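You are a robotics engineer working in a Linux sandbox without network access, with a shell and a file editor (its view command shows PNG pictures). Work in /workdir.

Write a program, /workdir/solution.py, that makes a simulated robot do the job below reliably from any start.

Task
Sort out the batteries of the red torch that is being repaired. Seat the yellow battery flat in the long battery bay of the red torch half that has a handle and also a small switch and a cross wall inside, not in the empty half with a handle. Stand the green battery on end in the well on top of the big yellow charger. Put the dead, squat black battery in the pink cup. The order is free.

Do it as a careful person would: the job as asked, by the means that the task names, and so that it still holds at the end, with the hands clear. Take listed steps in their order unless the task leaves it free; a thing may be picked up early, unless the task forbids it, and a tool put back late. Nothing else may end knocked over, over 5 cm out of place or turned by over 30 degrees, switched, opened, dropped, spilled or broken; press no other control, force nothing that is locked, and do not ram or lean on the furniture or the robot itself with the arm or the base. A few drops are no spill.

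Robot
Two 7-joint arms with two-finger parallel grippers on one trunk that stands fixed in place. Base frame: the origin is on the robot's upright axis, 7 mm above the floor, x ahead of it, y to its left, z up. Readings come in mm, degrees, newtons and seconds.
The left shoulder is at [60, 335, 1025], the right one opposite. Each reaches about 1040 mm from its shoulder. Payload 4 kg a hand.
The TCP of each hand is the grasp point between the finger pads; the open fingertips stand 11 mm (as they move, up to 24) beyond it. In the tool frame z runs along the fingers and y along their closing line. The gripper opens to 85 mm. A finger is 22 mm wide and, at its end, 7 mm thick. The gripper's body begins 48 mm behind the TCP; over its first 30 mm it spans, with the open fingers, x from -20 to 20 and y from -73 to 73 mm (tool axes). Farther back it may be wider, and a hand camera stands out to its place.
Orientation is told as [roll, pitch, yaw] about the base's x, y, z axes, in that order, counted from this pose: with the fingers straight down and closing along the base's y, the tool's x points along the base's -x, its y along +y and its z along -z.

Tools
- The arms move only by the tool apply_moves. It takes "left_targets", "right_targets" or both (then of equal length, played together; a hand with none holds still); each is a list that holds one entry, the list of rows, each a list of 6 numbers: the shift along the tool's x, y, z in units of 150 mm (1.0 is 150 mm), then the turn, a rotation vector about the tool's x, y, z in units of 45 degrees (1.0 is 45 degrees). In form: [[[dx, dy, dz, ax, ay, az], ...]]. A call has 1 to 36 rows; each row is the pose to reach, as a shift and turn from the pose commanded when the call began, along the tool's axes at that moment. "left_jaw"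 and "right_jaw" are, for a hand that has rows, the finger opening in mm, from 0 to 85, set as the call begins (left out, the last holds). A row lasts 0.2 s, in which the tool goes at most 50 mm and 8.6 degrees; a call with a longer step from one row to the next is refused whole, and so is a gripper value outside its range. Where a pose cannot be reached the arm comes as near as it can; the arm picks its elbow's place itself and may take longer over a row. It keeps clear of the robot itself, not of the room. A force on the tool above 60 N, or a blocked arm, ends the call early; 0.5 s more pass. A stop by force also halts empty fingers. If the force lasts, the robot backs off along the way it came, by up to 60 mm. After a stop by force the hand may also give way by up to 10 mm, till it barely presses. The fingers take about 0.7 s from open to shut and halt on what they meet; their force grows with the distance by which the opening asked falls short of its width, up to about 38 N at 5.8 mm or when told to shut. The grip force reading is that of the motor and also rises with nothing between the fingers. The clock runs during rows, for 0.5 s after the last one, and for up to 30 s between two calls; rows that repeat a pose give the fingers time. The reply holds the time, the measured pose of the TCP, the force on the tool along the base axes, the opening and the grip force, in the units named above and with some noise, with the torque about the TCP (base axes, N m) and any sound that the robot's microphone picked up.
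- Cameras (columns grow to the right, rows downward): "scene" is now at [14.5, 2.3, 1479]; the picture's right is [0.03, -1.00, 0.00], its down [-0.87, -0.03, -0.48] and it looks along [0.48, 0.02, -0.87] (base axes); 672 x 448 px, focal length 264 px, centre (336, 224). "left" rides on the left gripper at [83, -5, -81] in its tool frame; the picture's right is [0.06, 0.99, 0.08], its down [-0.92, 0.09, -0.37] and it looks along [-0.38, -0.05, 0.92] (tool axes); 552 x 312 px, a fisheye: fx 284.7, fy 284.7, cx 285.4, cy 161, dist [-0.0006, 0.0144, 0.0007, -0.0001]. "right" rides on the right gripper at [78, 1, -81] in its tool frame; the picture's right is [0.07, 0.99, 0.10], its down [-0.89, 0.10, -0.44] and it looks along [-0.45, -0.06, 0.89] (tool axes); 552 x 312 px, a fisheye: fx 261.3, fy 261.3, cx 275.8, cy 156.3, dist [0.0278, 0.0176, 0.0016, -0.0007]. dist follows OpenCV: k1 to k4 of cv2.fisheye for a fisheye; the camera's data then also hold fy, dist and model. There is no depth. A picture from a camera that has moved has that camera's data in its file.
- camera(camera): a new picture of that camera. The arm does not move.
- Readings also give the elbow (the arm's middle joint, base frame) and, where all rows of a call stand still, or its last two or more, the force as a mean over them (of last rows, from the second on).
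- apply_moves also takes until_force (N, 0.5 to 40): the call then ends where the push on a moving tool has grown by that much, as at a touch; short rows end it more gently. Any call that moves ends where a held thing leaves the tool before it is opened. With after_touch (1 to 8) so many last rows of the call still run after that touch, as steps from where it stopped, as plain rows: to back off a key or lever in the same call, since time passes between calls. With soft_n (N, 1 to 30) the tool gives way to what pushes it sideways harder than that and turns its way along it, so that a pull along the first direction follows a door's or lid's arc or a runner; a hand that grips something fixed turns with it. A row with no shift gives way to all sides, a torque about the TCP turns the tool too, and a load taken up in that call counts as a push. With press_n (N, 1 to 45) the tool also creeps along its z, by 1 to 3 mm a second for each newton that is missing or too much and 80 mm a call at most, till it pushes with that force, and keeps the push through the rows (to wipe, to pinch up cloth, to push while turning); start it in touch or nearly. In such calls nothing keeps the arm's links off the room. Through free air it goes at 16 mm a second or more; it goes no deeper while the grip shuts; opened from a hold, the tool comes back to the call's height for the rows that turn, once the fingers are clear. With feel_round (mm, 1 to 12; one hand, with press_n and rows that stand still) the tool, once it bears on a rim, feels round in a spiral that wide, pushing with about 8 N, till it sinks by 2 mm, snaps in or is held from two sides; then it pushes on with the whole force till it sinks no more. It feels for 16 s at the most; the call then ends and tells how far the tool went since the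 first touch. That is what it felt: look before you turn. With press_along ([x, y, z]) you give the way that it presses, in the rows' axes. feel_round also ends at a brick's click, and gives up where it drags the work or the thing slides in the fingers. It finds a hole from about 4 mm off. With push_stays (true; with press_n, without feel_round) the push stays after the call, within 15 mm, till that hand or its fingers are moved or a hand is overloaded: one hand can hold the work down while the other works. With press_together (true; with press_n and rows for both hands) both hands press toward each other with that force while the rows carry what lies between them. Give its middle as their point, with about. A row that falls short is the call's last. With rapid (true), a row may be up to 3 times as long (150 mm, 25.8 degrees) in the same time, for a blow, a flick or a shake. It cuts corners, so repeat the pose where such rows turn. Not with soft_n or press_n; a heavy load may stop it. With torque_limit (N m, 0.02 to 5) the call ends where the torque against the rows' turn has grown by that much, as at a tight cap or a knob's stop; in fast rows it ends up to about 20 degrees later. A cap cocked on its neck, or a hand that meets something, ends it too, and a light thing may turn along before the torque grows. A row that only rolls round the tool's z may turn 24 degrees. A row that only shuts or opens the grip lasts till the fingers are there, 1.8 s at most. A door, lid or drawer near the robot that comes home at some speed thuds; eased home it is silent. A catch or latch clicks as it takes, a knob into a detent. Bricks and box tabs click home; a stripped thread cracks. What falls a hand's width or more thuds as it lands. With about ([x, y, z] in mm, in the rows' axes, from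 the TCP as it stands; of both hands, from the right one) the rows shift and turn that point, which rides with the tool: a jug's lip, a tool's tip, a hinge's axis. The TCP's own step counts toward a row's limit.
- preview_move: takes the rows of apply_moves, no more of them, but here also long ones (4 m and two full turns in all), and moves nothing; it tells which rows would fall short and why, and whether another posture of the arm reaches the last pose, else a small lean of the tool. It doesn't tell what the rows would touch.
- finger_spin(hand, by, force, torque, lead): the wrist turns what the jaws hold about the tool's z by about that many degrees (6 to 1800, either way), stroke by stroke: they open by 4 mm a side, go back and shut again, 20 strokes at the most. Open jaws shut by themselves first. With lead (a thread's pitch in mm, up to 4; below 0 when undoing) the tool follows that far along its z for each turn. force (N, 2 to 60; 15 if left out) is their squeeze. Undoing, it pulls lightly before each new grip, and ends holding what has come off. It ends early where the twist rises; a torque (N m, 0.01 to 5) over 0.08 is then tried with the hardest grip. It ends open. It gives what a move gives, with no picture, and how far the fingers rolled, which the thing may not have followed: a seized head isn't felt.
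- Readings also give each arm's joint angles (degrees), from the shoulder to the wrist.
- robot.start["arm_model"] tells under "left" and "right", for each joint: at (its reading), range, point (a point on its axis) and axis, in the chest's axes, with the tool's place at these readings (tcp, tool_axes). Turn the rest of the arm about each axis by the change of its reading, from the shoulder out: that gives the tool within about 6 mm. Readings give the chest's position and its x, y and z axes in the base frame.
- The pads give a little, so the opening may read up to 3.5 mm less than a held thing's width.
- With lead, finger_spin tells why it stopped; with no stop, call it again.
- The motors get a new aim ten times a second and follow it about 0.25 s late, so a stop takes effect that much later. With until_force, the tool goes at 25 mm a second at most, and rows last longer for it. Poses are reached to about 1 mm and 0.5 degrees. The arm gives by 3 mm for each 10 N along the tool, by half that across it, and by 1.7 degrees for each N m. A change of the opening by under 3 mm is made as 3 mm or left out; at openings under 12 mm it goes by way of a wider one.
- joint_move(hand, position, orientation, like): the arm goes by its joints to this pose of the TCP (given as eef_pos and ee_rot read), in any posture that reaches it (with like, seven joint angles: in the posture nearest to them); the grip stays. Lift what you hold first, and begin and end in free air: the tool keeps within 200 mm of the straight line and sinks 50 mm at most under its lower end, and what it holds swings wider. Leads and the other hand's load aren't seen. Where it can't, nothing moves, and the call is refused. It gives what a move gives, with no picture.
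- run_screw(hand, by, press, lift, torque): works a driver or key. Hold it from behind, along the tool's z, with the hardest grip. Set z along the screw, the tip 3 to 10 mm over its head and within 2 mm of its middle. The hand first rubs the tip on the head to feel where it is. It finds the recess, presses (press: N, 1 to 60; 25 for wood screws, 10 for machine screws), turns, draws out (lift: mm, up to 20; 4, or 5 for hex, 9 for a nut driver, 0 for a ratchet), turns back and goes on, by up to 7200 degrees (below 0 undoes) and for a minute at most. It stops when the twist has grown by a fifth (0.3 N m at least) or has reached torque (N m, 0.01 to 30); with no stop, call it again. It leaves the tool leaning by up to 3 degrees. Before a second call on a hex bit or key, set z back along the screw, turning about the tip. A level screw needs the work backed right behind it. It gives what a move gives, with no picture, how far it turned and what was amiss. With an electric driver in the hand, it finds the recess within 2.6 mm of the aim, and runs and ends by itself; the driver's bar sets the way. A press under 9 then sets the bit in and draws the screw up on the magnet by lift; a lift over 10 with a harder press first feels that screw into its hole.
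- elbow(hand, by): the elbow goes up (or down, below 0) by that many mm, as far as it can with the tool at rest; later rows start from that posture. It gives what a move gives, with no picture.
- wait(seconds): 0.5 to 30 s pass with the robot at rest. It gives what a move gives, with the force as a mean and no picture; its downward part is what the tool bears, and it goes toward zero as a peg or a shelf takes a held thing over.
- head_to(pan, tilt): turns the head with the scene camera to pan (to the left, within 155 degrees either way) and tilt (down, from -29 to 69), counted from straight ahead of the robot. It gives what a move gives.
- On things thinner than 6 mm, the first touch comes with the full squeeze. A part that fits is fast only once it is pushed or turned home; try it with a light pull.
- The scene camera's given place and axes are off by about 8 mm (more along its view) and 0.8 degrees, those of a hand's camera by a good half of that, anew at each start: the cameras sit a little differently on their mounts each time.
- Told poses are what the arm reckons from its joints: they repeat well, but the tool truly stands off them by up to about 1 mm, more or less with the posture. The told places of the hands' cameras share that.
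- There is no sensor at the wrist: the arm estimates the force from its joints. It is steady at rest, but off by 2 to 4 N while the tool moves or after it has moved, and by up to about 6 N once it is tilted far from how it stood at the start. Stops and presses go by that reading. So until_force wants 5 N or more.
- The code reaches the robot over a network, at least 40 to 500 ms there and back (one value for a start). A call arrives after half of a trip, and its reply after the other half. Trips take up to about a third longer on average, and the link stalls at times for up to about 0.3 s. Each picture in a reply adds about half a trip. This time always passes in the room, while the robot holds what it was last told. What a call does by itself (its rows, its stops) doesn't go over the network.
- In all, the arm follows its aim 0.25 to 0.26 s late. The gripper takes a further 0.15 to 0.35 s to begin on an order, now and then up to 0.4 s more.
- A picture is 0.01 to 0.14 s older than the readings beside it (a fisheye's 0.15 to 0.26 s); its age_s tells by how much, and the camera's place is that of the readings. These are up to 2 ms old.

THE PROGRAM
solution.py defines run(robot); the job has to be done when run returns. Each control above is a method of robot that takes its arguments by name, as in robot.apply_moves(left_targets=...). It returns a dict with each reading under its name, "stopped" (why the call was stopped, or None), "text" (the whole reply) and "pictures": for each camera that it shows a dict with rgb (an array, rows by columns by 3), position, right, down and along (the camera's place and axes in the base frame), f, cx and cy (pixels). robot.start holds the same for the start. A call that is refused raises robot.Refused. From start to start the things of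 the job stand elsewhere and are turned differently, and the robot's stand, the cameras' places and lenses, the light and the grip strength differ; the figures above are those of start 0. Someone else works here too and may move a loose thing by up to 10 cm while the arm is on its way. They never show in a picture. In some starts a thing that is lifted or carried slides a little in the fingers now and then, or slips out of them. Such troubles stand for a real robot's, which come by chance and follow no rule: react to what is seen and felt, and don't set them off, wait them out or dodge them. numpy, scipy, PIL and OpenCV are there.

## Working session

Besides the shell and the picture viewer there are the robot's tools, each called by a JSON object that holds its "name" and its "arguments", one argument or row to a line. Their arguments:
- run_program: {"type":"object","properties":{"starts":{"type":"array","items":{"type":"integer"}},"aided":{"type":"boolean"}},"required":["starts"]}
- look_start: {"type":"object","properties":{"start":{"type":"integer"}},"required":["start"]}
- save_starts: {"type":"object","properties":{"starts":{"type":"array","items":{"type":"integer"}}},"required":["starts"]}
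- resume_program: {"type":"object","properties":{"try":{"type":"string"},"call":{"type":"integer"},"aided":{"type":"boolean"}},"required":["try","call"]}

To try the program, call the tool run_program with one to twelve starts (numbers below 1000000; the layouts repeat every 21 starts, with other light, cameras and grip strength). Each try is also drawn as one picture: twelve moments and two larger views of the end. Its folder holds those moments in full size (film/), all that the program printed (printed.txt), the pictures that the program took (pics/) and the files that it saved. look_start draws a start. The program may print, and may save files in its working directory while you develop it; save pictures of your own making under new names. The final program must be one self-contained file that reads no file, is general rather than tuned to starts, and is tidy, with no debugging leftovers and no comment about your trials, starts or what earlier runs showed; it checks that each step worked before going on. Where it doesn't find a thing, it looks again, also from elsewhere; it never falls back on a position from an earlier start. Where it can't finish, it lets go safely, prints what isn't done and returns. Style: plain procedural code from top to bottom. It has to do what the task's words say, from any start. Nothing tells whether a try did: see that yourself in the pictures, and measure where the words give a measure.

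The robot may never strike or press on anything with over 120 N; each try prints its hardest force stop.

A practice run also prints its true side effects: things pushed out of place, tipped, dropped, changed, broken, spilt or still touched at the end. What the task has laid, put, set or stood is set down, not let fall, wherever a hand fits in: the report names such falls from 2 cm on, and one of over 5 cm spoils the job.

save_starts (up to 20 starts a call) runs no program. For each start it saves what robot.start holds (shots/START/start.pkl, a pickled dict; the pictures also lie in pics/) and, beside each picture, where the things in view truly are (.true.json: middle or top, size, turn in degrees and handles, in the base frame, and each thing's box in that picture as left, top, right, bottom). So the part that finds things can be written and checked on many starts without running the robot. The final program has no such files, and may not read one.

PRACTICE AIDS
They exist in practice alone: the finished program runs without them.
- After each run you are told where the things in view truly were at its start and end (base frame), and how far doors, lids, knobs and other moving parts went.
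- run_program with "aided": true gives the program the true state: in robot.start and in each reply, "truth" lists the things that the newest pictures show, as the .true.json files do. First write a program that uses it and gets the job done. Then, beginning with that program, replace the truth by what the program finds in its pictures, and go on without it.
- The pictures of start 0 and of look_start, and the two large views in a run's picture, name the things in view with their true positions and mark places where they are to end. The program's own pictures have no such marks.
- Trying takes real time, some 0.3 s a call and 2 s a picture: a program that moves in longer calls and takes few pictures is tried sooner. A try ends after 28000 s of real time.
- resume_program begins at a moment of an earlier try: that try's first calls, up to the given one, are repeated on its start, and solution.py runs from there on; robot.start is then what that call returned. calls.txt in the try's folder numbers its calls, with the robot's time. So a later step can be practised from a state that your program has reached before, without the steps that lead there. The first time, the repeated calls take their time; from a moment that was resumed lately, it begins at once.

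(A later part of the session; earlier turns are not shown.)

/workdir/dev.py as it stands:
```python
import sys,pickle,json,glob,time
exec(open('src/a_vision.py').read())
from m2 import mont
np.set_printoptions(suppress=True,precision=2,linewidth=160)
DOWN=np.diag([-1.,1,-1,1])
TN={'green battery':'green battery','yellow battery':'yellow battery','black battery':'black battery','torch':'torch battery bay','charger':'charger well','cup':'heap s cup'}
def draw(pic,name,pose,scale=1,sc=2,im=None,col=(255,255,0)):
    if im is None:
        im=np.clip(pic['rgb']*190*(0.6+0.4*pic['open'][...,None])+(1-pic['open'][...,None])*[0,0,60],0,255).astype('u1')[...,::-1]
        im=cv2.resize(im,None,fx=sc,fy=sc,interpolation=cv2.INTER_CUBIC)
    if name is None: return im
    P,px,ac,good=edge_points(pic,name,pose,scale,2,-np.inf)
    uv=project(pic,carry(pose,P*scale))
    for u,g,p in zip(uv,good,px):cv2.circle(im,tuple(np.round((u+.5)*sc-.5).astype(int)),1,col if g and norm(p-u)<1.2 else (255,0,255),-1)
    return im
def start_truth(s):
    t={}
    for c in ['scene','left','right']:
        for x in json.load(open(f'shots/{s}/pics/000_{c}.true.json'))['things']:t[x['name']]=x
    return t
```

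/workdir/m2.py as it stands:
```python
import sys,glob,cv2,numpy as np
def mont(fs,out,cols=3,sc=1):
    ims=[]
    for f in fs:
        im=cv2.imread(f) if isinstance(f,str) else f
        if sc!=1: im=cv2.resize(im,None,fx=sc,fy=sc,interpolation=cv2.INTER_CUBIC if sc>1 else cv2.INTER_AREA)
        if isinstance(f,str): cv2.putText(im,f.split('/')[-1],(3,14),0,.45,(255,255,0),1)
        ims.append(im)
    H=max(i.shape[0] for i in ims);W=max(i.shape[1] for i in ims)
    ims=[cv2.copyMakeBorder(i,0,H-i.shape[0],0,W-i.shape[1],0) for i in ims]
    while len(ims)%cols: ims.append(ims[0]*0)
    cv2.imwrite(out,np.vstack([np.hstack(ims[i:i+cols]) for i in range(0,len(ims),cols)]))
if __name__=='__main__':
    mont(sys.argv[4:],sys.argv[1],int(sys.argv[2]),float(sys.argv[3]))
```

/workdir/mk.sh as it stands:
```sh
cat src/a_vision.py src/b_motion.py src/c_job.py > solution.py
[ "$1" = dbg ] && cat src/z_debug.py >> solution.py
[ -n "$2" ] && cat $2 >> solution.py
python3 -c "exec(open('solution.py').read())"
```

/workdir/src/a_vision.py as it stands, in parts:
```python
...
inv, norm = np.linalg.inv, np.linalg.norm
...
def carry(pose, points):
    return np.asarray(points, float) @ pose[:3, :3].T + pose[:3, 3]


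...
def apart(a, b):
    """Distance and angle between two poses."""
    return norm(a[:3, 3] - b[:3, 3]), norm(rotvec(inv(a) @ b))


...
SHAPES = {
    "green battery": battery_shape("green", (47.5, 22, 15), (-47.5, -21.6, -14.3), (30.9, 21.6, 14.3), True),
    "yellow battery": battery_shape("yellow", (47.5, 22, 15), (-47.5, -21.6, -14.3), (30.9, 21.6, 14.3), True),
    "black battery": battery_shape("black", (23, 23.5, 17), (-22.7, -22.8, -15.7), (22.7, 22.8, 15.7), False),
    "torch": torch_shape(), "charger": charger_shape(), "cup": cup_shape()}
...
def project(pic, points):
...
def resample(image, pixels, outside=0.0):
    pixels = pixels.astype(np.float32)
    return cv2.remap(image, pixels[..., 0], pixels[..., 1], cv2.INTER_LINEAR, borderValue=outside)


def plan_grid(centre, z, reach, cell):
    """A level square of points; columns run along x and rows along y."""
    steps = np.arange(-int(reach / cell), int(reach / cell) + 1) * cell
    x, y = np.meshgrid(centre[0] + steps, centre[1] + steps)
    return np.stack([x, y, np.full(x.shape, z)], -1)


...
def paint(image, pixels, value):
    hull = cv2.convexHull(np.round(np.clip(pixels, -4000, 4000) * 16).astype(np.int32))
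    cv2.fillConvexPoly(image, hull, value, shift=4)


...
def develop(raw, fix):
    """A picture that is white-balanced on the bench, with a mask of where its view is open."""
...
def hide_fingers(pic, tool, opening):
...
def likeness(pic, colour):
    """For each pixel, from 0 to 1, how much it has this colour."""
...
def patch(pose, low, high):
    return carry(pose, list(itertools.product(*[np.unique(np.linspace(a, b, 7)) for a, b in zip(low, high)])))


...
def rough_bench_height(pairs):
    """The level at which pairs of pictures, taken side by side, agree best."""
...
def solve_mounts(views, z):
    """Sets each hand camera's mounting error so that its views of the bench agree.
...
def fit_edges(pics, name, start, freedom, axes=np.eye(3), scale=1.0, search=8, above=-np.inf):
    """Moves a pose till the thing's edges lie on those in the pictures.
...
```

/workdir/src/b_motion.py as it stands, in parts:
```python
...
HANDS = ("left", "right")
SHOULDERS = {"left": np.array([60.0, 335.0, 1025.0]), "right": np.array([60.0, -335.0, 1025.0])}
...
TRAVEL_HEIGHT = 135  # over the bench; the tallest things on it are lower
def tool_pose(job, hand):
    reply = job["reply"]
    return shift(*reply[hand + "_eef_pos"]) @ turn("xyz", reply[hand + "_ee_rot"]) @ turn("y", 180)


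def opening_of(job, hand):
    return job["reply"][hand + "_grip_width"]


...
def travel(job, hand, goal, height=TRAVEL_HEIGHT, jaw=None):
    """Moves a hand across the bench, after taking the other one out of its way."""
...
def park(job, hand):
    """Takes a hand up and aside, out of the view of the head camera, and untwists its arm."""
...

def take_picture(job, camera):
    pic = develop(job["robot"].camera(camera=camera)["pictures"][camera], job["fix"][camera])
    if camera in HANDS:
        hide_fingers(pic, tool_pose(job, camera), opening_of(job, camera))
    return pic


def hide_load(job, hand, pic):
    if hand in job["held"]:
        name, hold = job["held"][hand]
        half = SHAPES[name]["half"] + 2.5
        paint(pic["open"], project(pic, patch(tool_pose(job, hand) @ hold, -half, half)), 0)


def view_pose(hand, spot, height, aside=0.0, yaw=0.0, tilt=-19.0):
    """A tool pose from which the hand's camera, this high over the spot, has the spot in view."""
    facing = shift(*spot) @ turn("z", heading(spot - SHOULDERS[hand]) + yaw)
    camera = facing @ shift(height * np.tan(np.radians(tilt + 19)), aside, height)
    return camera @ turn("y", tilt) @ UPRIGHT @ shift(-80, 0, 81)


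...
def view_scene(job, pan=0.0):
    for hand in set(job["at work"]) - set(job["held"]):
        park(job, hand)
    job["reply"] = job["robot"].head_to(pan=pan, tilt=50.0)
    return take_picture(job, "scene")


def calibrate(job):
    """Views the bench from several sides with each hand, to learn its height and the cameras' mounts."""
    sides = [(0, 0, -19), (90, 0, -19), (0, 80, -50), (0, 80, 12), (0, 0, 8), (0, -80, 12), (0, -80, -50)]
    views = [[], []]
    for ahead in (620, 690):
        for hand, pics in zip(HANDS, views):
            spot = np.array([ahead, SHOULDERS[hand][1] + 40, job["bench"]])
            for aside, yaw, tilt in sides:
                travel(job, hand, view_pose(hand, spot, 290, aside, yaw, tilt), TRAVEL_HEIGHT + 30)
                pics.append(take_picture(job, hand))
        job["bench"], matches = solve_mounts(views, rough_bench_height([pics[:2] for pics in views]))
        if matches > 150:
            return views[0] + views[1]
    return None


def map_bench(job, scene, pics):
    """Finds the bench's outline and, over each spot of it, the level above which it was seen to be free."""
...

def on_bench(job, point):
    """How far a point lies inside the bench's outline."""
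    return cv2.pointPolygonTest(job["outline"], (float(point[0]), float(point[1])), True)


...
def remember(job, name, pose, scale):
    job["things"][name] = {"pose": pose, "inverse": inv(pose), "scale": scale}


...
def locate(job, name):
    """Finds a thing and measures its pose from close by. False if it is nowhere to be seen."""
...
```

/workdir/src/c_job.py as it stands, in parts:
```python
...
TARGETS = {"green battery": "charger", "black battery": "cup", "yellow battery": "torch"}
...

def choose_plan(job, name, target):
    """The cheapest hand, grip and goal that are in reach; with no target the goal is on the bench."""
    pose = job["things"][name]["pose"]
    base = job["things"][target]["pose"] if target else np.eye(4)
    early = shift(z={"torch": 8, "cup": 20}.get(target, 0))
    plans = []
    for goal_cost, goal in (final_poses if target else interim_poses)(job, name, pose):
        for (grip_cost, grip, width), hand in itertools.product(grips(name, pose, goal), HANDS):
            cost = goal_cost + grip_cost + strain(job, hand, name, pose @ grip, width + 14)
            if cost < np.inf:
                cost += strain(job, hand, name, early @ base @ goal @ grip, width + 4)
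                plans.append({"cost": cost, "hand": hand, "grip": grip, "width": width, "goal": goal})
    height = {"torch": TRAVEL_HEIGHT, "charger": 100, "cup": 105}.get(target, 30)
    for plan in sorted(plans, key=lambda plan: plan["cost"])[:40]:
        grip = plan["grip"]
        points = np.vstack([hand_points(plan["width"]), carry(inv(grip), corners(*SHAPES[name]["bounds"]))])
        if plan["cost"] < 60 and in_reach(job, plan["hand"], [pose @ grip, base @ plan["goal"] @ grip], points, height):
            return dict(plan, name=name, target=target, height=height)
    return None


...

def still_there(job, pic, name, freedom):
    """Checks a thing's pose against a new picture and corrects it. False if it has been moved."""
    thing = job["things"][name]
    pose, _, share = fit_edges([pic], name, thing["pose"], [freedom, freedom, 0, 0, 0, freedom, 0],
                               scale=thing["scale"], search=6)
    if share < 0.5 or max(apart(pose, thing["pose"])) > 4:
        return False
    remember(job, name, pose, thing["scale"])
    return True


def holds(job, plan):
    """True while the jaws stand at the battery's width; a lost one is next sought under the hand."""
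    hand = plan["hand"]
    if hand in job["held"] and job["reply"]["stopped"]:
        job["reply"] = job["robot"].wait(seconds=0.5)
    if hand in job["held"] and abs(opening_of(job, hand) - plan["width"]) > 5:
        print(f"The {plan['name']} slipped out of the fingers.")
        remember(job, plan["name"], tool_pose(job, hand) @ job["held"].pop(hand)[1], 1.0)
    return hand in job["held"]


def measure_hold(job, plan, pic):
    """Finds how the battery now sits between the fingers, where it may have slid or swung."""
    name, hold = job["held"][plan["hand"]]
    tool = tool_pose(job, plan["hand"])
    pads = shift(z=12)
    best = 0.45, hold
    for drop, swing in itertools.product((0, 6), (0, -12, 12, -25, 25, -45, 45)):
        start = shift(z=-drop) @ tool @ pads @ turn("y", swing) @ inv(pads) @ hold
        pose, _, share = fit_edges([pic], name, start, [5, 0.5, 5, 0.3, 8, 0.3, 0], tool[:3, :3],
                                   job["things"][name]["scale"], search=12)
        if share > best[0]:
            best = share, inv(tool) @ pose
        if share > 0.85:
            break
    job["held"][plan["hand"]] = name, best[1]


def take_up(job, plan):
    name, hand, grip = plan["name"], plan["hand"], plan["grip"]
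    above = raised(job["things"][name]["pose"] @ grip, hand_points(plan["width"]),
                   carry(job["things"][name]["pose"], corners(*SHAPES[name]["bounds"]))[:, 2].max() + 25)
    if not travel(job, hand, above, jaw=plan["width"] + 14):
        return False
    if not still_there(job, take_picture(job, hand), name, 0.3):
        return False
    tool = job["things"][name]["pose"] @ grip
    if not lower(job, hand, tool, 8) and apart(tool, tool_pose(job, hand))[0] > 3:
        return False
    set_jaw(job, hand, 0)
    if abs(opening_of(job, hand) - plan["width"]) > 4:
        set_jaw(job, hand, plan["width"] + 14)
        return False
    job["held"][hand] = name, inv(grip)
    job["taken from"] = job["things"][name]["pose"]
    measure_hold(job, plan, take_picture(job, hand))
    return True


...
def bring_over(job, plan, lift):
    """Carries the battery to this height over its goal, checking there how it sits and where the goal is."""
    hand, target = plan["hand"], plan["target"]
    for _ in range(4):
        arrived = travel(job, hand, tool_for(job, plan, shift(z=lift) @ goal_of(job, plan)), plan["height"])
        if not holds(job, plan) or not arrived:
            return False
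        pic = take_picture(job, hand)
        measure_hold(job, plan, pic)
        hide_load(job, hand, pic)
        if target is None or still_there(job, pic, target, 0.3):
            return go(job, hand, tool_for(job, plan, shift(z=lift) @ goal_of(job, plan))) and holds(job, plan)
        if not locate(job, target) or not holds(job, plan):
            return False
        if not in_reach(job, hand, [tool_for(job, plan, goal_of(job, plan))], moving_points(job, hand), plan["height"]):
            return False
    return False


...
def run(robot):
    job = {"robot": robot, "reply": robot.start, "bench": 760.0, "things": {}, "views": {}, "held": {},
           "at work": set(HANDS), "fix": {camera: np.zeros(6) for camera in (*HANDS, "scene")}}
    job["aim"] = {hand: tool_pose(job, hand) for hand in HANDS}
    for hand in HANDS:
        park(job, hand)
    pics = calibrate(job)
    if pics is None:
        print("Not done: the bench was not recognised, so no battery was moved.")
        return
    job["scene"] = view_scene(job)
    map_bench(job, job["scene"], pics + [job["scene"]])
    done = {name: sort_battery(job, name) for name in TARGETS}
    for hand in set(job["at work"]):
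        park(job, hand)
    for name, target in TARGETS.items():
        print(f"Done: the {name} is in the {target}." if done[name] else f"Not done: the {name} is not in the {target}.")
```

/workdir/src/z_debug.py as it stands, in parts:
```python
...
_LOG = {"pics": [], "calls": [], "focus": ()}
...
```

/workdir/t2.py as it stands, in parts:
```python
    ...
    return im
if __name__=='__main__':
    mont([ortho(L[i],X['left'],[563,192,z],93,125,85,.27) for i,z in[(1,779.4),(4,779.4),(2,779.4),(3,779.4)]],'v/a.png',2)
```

View /workdir/runs/007_start1/film.png

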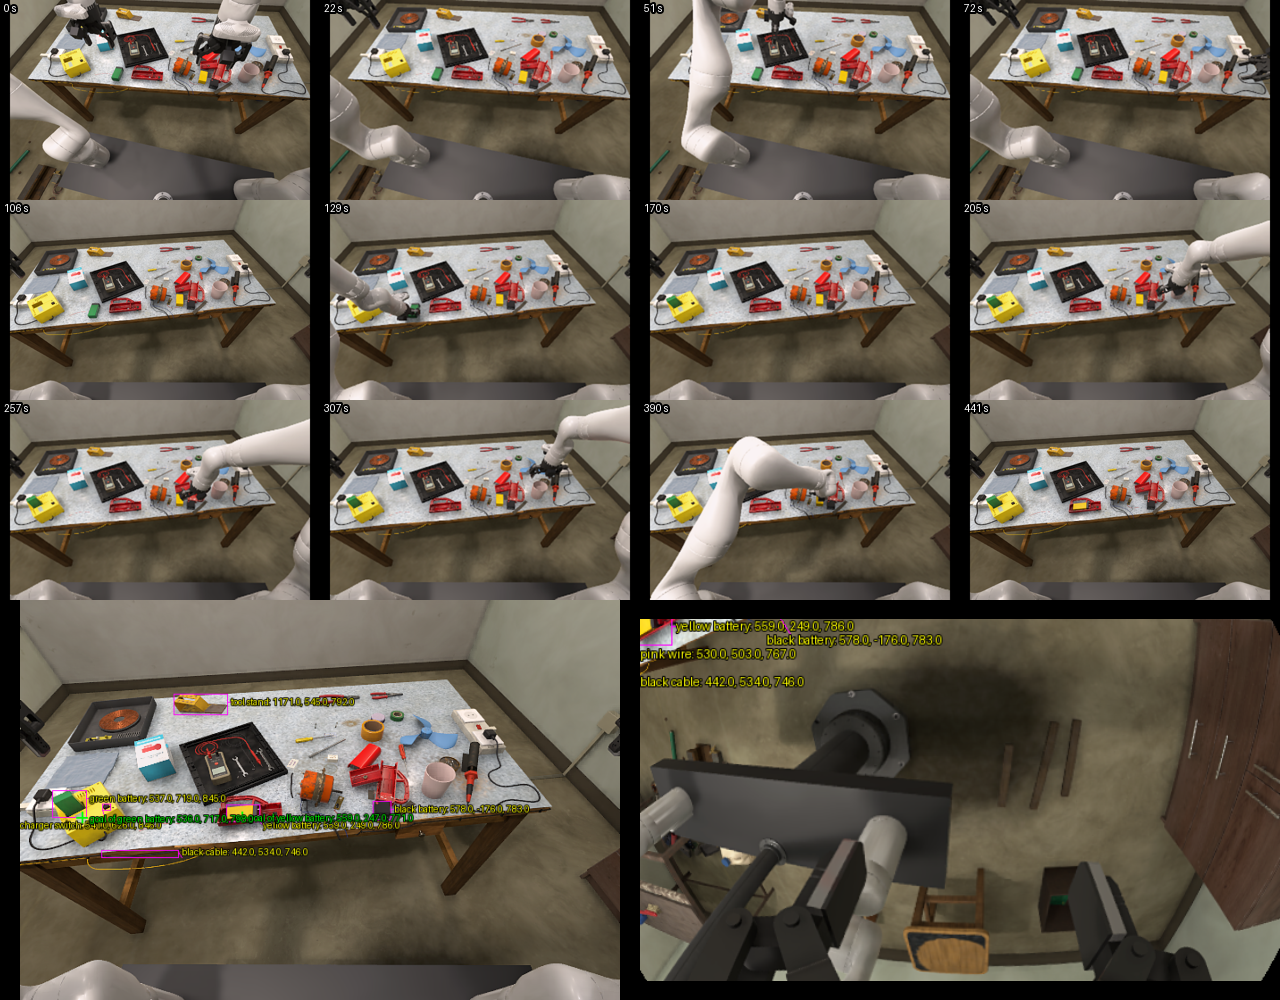

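```bash
cd /workdir && cat > lg.py <<'E'
import os
os.environ['OMP_NUM_THREADS']='1';os.environ['OPENBLAS_NUM_THREADS']='1'
exec(open('dev.py').read())
exec(open('src/b_motion.py').read()); exec(open('src/c_job.py').read())
def load(run):
    d=glob.glob(f'runs/{run:03d}_*')[0]
    f=glob.glob(d+'/**/log.pkl',recursive=True)[0]
    return pickle.load(open(f,'rb'))
def getpic(L,i,load_hidden=False):
    e=L['pics'][i]
    pic=develop(e['raw'],L['job']['fix'][e['camera']].copy())
    if e['tool'] is not None: hide_fingers(pic,e['tool'],e['opening'])
    if load_hidden and e['camera'] in e['held']:
        name,hold=e['held'][e['camera']]; half=SHAPES[name]['half']+2.5
        paint(pic["open"], project(pic, patch(e['tool'] @ hold, -half, half)), 0)
    pic['id']=i
    return pic
def show(L,i,sc=2,gain=1):
    e=L['pics'][i];pic=getpic(L,i)
    im=draw(dict(pic,rgb=np.maximum(pic['rgb'],0)**0.7*gain),None,None,sc=sc)
    nxt=L['pics'][min(i+1,len(L['pics'])-1)]
    for n,t in e['things'].items():
        if e['camera'] in e['held'] and e['held'][e['camera']][0]==n:
            draw(pic,n,e['tool']@e['held'][e['camera']][1],t['scale'],sc,im)
        else: draw(pic,n,t['pose'],t['scale'],sc,im)
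    cv2.putText(im,f"{i} {e['stack'][:2]}",(3,14),0,.45,(255,255,0),1)
    return im
if __name__=='__main__' and len(sys.argv)>3:
    L=load(int(sys.argv[1])); sc=float(sys.argv[2])
    ims=[show(L,int(i),sc) for i in sys.argv[3:]]
    mont(ims,'v/a.png',min(len(ims),2 if sc>1.1 else 3))
E
python3 lg.py 7 1.5 26 27 28 21
```

```text
(no output)
```

View /workdir/v/a.png

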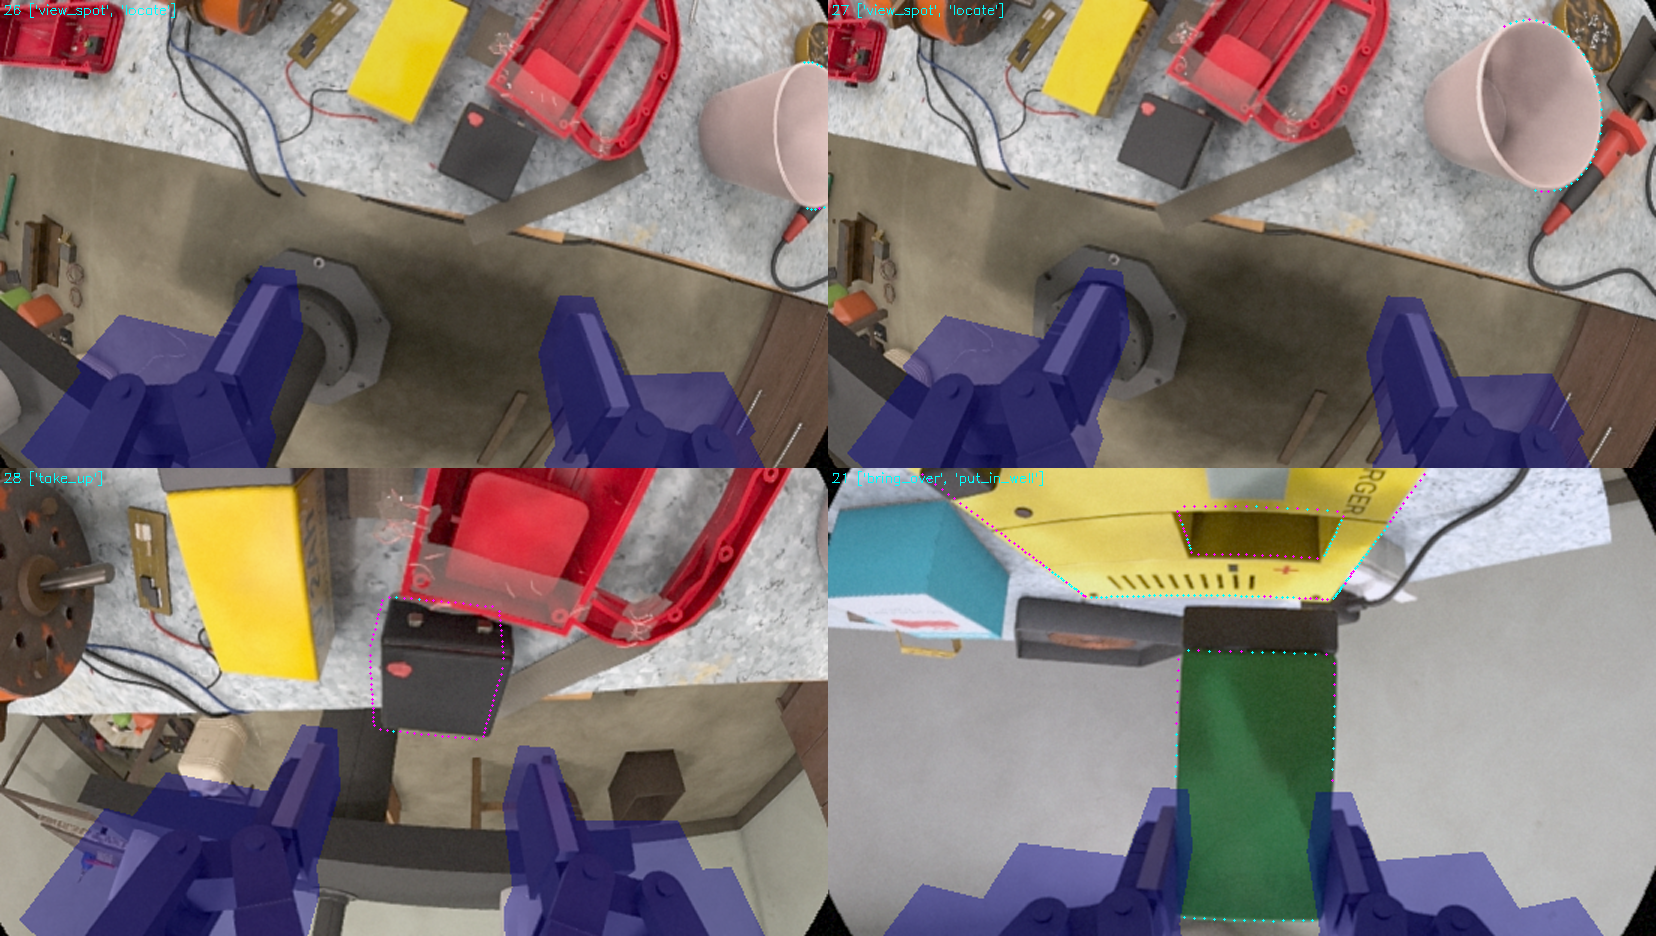

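```bash
cd /workdir && cat > t3.py <<'E'
exec(open('lg.py').read())
L=load(7)
for i,e in enumerate(L['pics'][:30]):
    if e['tool'] is None: continue
    r=e['raw'];T=inv(e['tool'])
    print(i,e['camera'],carry(T,r['position']),np.degrees(T[:3,:3]@np.array(r['along'])),np.degrees(T[:3,:3]@np.array(r['right'])),r.get('age_s'))
print({k:v for k,v in r.items() if k!='rgb'})
mont([show(L,i,0.75) for i in range(14)],'v/a.png',4)
E
python3 t3.py
```

```text
0 left [ 81.52  -2.24 -77.59] [-21.71  -1.55  53.  ] [ 0.29 57.27  1.79] 0.175
1 left [ 81.71  -1.96 -77.31] [-21.73  -1.55  52.99] [ 0.3  57.27  1.8 ] 0.197
2 left [ 81.37  -2.39 -77.27] [-21.62  -1.52  53.04] [ 0.26 57.27  1.75] 0.175
3 left [ 81.23  -2.38 -77.45] [-21.53  -1.37  53.08] [ 0.37 57.28  1.63] 0.185
4 left [ 81.65  -2.36 -77.27] [-21.72  -1.49  53.  ] [ 0.34 57.27  1.75] 0.173
5 left [ 81.14  -2.37 -77.25] [-21.76  -1.28  52.99] [ 0.32 57.28  1.51] 0.171
6 left [ 81.6   -2.12 -77.11] [-21.79  -1.44  52.97] [ 0.32 57.27  1.69] 0.177
7 right [ 82.02  -2.61 -76.24] [-28.23  -1.91  49.82] [ 3.91 56.99  4.39] 0.18
8 right [ 82.33  -2.77 -76.26] [-28.3   -1.96  49.78] [ 3.89 56.99  4.46] 0.186
9 right [ 82.48  -3.03 -75.96] [-28.14  -1.99  49.87] [ 3.79 57.    4.42] 0.173
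10 right [ 82.01  -2.95 -76.36] [-28.11  -1.88  49.89] [ 3.93 57.    4.36] 0.182
11 right [ 82.26  -2.92 -76.38] [-28.24  -1.89  49.82] [ 3.92 56.99  4.39] 0.157
12 right [ 82.21  -2.79 -76.36] [-28.33  -1.73  49.77] [ 3.88 57.01  4.19] 0.182
13 right [ 82.41  -3.26 -75.88] [-28.32  -1.78  49.78] [ 3.88 57.    4.24] 0.178
15 left [ 81.54  -2.31 -77.34] [-21.66  -1.51  53.02] [ 0.28 57.27  1.75] 0.17
16 left [ 81.79  -2.78 -77.51] [-21.64  -1.53  53.03] [ 0.3  57.27  1.78] 0.195
17 left [ 81.38  -2.21 -77.21] [-21.71  -1.51  53.  ] [ 0.33 57.27  1.77] 0.178
18 left [ 81.43  -2.31 -77.3 ] [-21.71  -1.52  53.  ] [ 0.34 57.27  1.79] 0.187
19 left [ 81.78  -2.35 -77.74] [-21.69  -1.58  53.01] [ 0.28 57.27  1.82] 0.182
20 left [ 81.16  -2.23 -77.34] [-21.69  -1.51  53.01] [ 0.33 57.27  1.77] 0.19
21 left [ 81.31  -1.94 -77.63] [-21.69  -1.34  53.01] [ 0.15 57.28  1.51] 0.197
22 left [ 81.55  -2.2  -77.46] [-21.59  -1.57  53.05] [ 0.28 57.26  1.82] 0.194
23 left [ 81.17  -2.35 -77.59] [-21.59  -1.54  53.05] [ 0.27 57.27  1.78] 0.183
24 right [ 82.22  -3.01 -76.26] [-28.23  -1.89  49.82] [ 3.87 57.    4.36] 0.18
25 right [ 82.25  -3.01 -76.04] [-28.24  -1.92  49.81] [ 3.87 57.    4.39] 0.182
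26 right [ 82.11  -2.87 -76.36] [-28.22  -1.98  49.83] [ 3.84 57.    4.43] 0.157
27 right [ 82.19  -2.7  -75.8 ] [-28.24  -1.97  49.81] [ 3.83 56.99  4.42] 0.165
28 right [ 82.01  -2.79 -76.02] [-28.27  -1.89  49.8 ] [ 3.87 57.    4.36] 0.172
29 right [ 81.82  -2.76 -76.22] [-28.29  -1.93  49.79] [ 3.88 56.99  4.42] 0.159
{'position': array([ 676.5, -309.7, 1073.9]), 'right': array([ 0.05, -1.  , -0.05]), 'down': array([-0.98, -0.06,  0.18]), 'along': array([-0.18,  0.04, -0.98]), 'f': 271.4, 'cx': 270.4, 'cy': 148.4, 'fy': 271.4, 'dist': array([-0.  ,  0.02,  0.  , -0.  ]), 'model': 'fisheye', 'age_s': 0.159}
```

View /workdir/v/a.png

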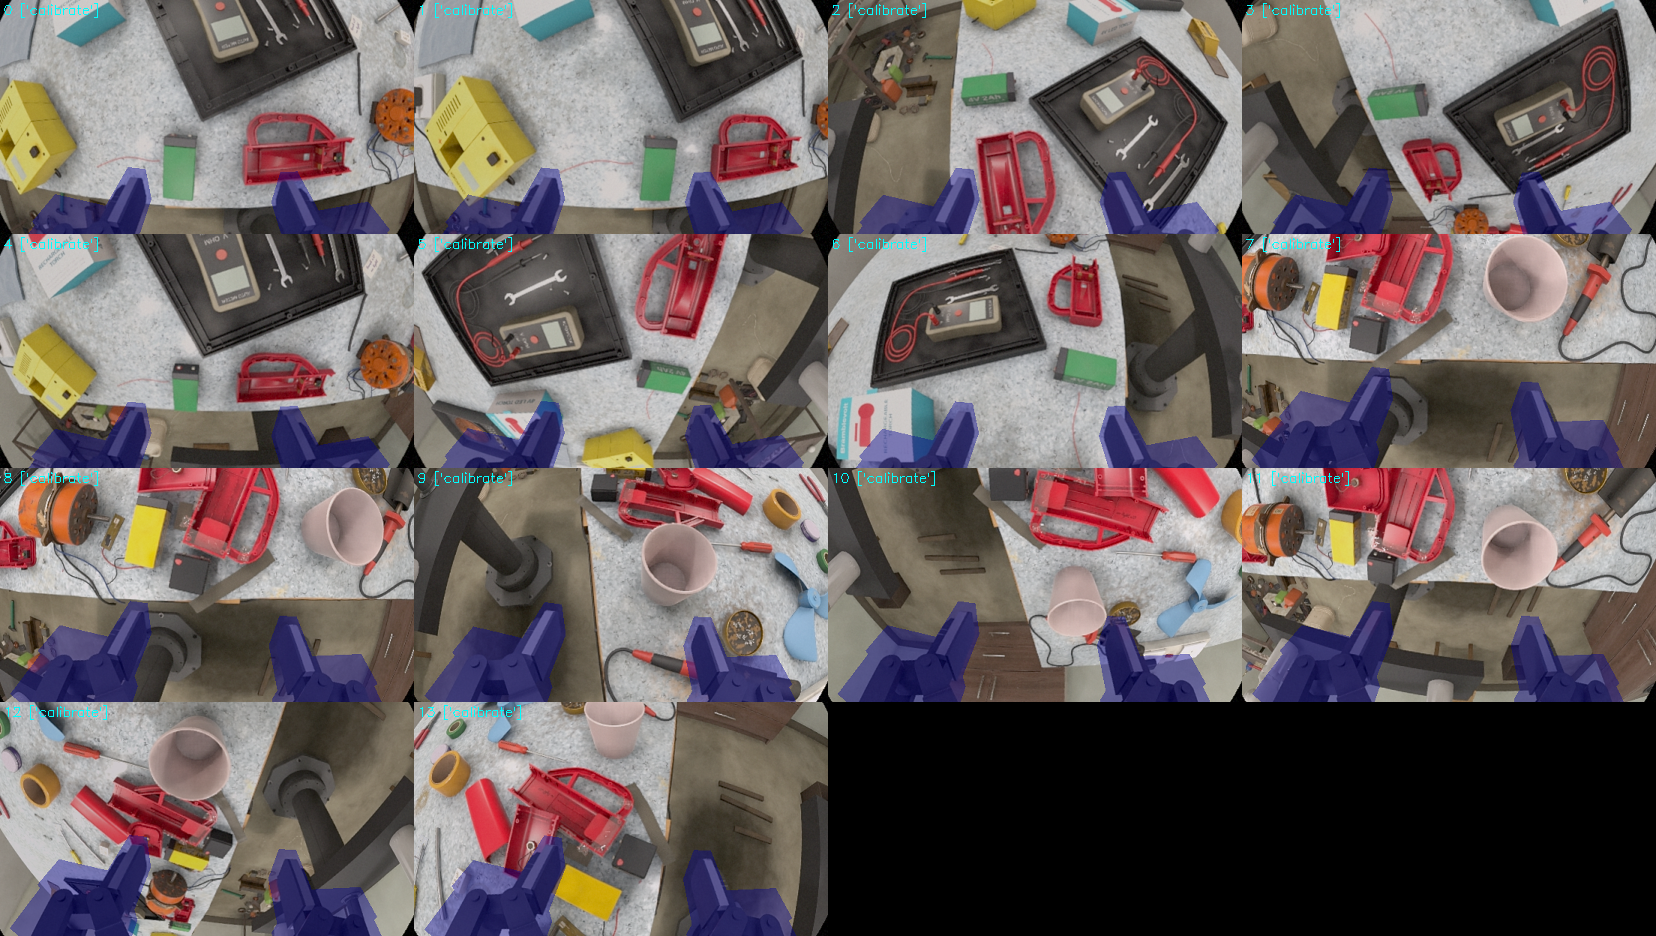

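```bash
cd /workdir && python3 - <<'E'
p='src/b_motion.py'; s=open(p).read()
old=s[s.index("def take_picture("):s.index("def hide_load(")]
new='''def take_picture(job, camera):
    job["reply"] = job["robot"].wait(seconds=0.7)
    pic = develop(job["robot"].camera(camera=camera)["pictures"][camera], job["fix"][camera])
    if camera in HANDS:
        hide_fingers(pic, tool_pose(job, camera), opening_of(job, camera))
    return pic


'''
s=s.replace(old,new)
old=s[s.index("def calibrate("):s.index("def on_bench(")]
new='''def find_bench(job):
    """Finds the bench in the head camera's picture, as a grid of points and the bare ones among them."""
    grid = plan_grid((700, 0), job["bench"], 1200, 8)
    bare = (resample(likeness(job["scene"], "bench"), project(job["scene"], grid)) > 0.5).astype(np.uint8)
    labels = cv2.connectedComponents(cv2.morphologyEx(bare, cv2.MORPH_OPEN, np.ones((3, 3), np.uint8)))[1]
    votes = np.bincount(labels[(abs(grid[..., 0] - 700) < 150) & (abs(grid[..., 1]) < 500)], minlength=2)
    bare = np.isin(labels, 1 + np.flatnonzero(votes[1:] >= 0.1 * votes[1:].max()))
    job["outline"] = cv2.convexHull(grid[bare][:, :2].astype(np.float32))
    return grid, bare


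def calibrate(job):
    """Views a bare part of the bench from all sides with each hand, to learn its height and the cameras' mounts."""
    sides = [(-50, 0, -19), (50, 0, -19), (0, 85, -48), (0, 85, -19), (0, 70, 8), (0, 0, -42),
             (0, -70, 8), (0, -85, -19), (0, -85, -48)]
    grid, bare = find_bench(job)
    bareness = cv2.GaussianBlur(cv2.erode(bare.astype(np.float32), np.ones((3, 3))), (0, 0), 10)
    views = [[], []]
    for _ in range(2):
        for hand, pics in zip(HANDS, views):
            ahead, aside = np.moveaxis(grid - SHOULDERS[hand], 2, 0)[:2]
            handy = (abs(np.hypot(ahead, aside) - 590) < 50) & (abs(aside) < 250)
            spot = grid[handy][bareness[handy].argmax()]
            bareness[norm(grid - spot, axis=2) < 100] = 0
            for side in sides:
                travel(job, hand, view_pose(hand, spot, 270, *side), TRAVEL_HEIGHT + 15)
                pics.append(take_picture(job, hand))
        job["bench"], matches = solve_mounts(views, rough_bench_height([pics[:2] for pics in views]))
        if matches > 150:
            return views[0] + views[1]
    return None


def map_clutter(job, pics):
    """Finds, over each spot of the bench, the level above which the room was seen to be free."""
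    grid, bare = find_bench(job)
    inside = np.zeros(bare.shape, np.uint8)
    paint(inside, np.argwhere(bare)[:, ::-1], 1)
    inside = cv2.erode(inside, np.ones((5, 5), np.uint8))
    clear = [cv2.erode(likeness(pic, "bench") * pic["open"], np.ones((2, 2), np.uint8)) for pic in pics]
    heights = np.zeros(bare.shape, np.float32)
    for level in range(10, 120, 10):
        free = sum(resample(image, project(pic, grid + (0, 0, level))) for pic, image in zip(pics, clear))
        heights[(free < 1.2) & (inside > 0) & (heights == level - 10)] = level
    job["heights"], job["heights origin"] = heights, grid[0, 0, :2]


'''
s=s.replace(old,new)
open(p,'w').write(s)
p='src/c_job.py'; s=open(p).read()
s=s.replace('''    for hand in HANDS:
        park(job, hand)
    pics = calibrate(job)
''','''    job["scene"] = view_scene(job)
    pics = calibrate(job)
''')
s=s.replace('''    job["scene"] = view_scene(job)
    map_bench(job, job["scene"], pics + [job["scene"]])
''','''    map_clutter(job, pics + [job["scene"]])
''')
old=s[s.index("def still_there("):s.index("def holds(")]
new='''def still_there(job, pic, name):
    """Checks a thing's pose against a new picture and corrects it. False if it has been moved."""
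    thing = job["things"][name]
    pose, _, share = fit_edges([pic], name, thing["pose"], [1.5, 1.5, 1, 0, 0, 1, 0], scale=thing["scale"], search=12)
    distance, angle = apart(pose, thing["pose"])
    if share < 0.5 or distance > 6 or angle > 4:
        return False
    remember(job, name, pose, thing["scale"])
    return True


'''
s=s.replace(old,new)
s=s.replace("name, 0.3):","name):").replace("target, 0.3):","target):")
s=s.replace("[5, 0.5, 5, 0.3, 8, 0.3, 0]","[5, 2, 5, 0.3, 8, 0.3, 0]")
open(p,'w').write(s)
p='src/b_motion.py'; s=open(p).read()
s=s.replace('''    for hand in set(job["at work"]) - set(job["held"]):''','''    for hand in sorted(job["at work"] - set(job["held"])):''')
open(p,'w').write(s)
E
cat > src/x_cal.py <<'E'

def sort_battery(job, name):
    _LOG["focus"] = (); _LOG["job"] = job
    locate(job, name); locate(job, TARGETS[name])
    return False
E
bash mk.sh dbg src/x_cal.py
```

```text
(no output)
```

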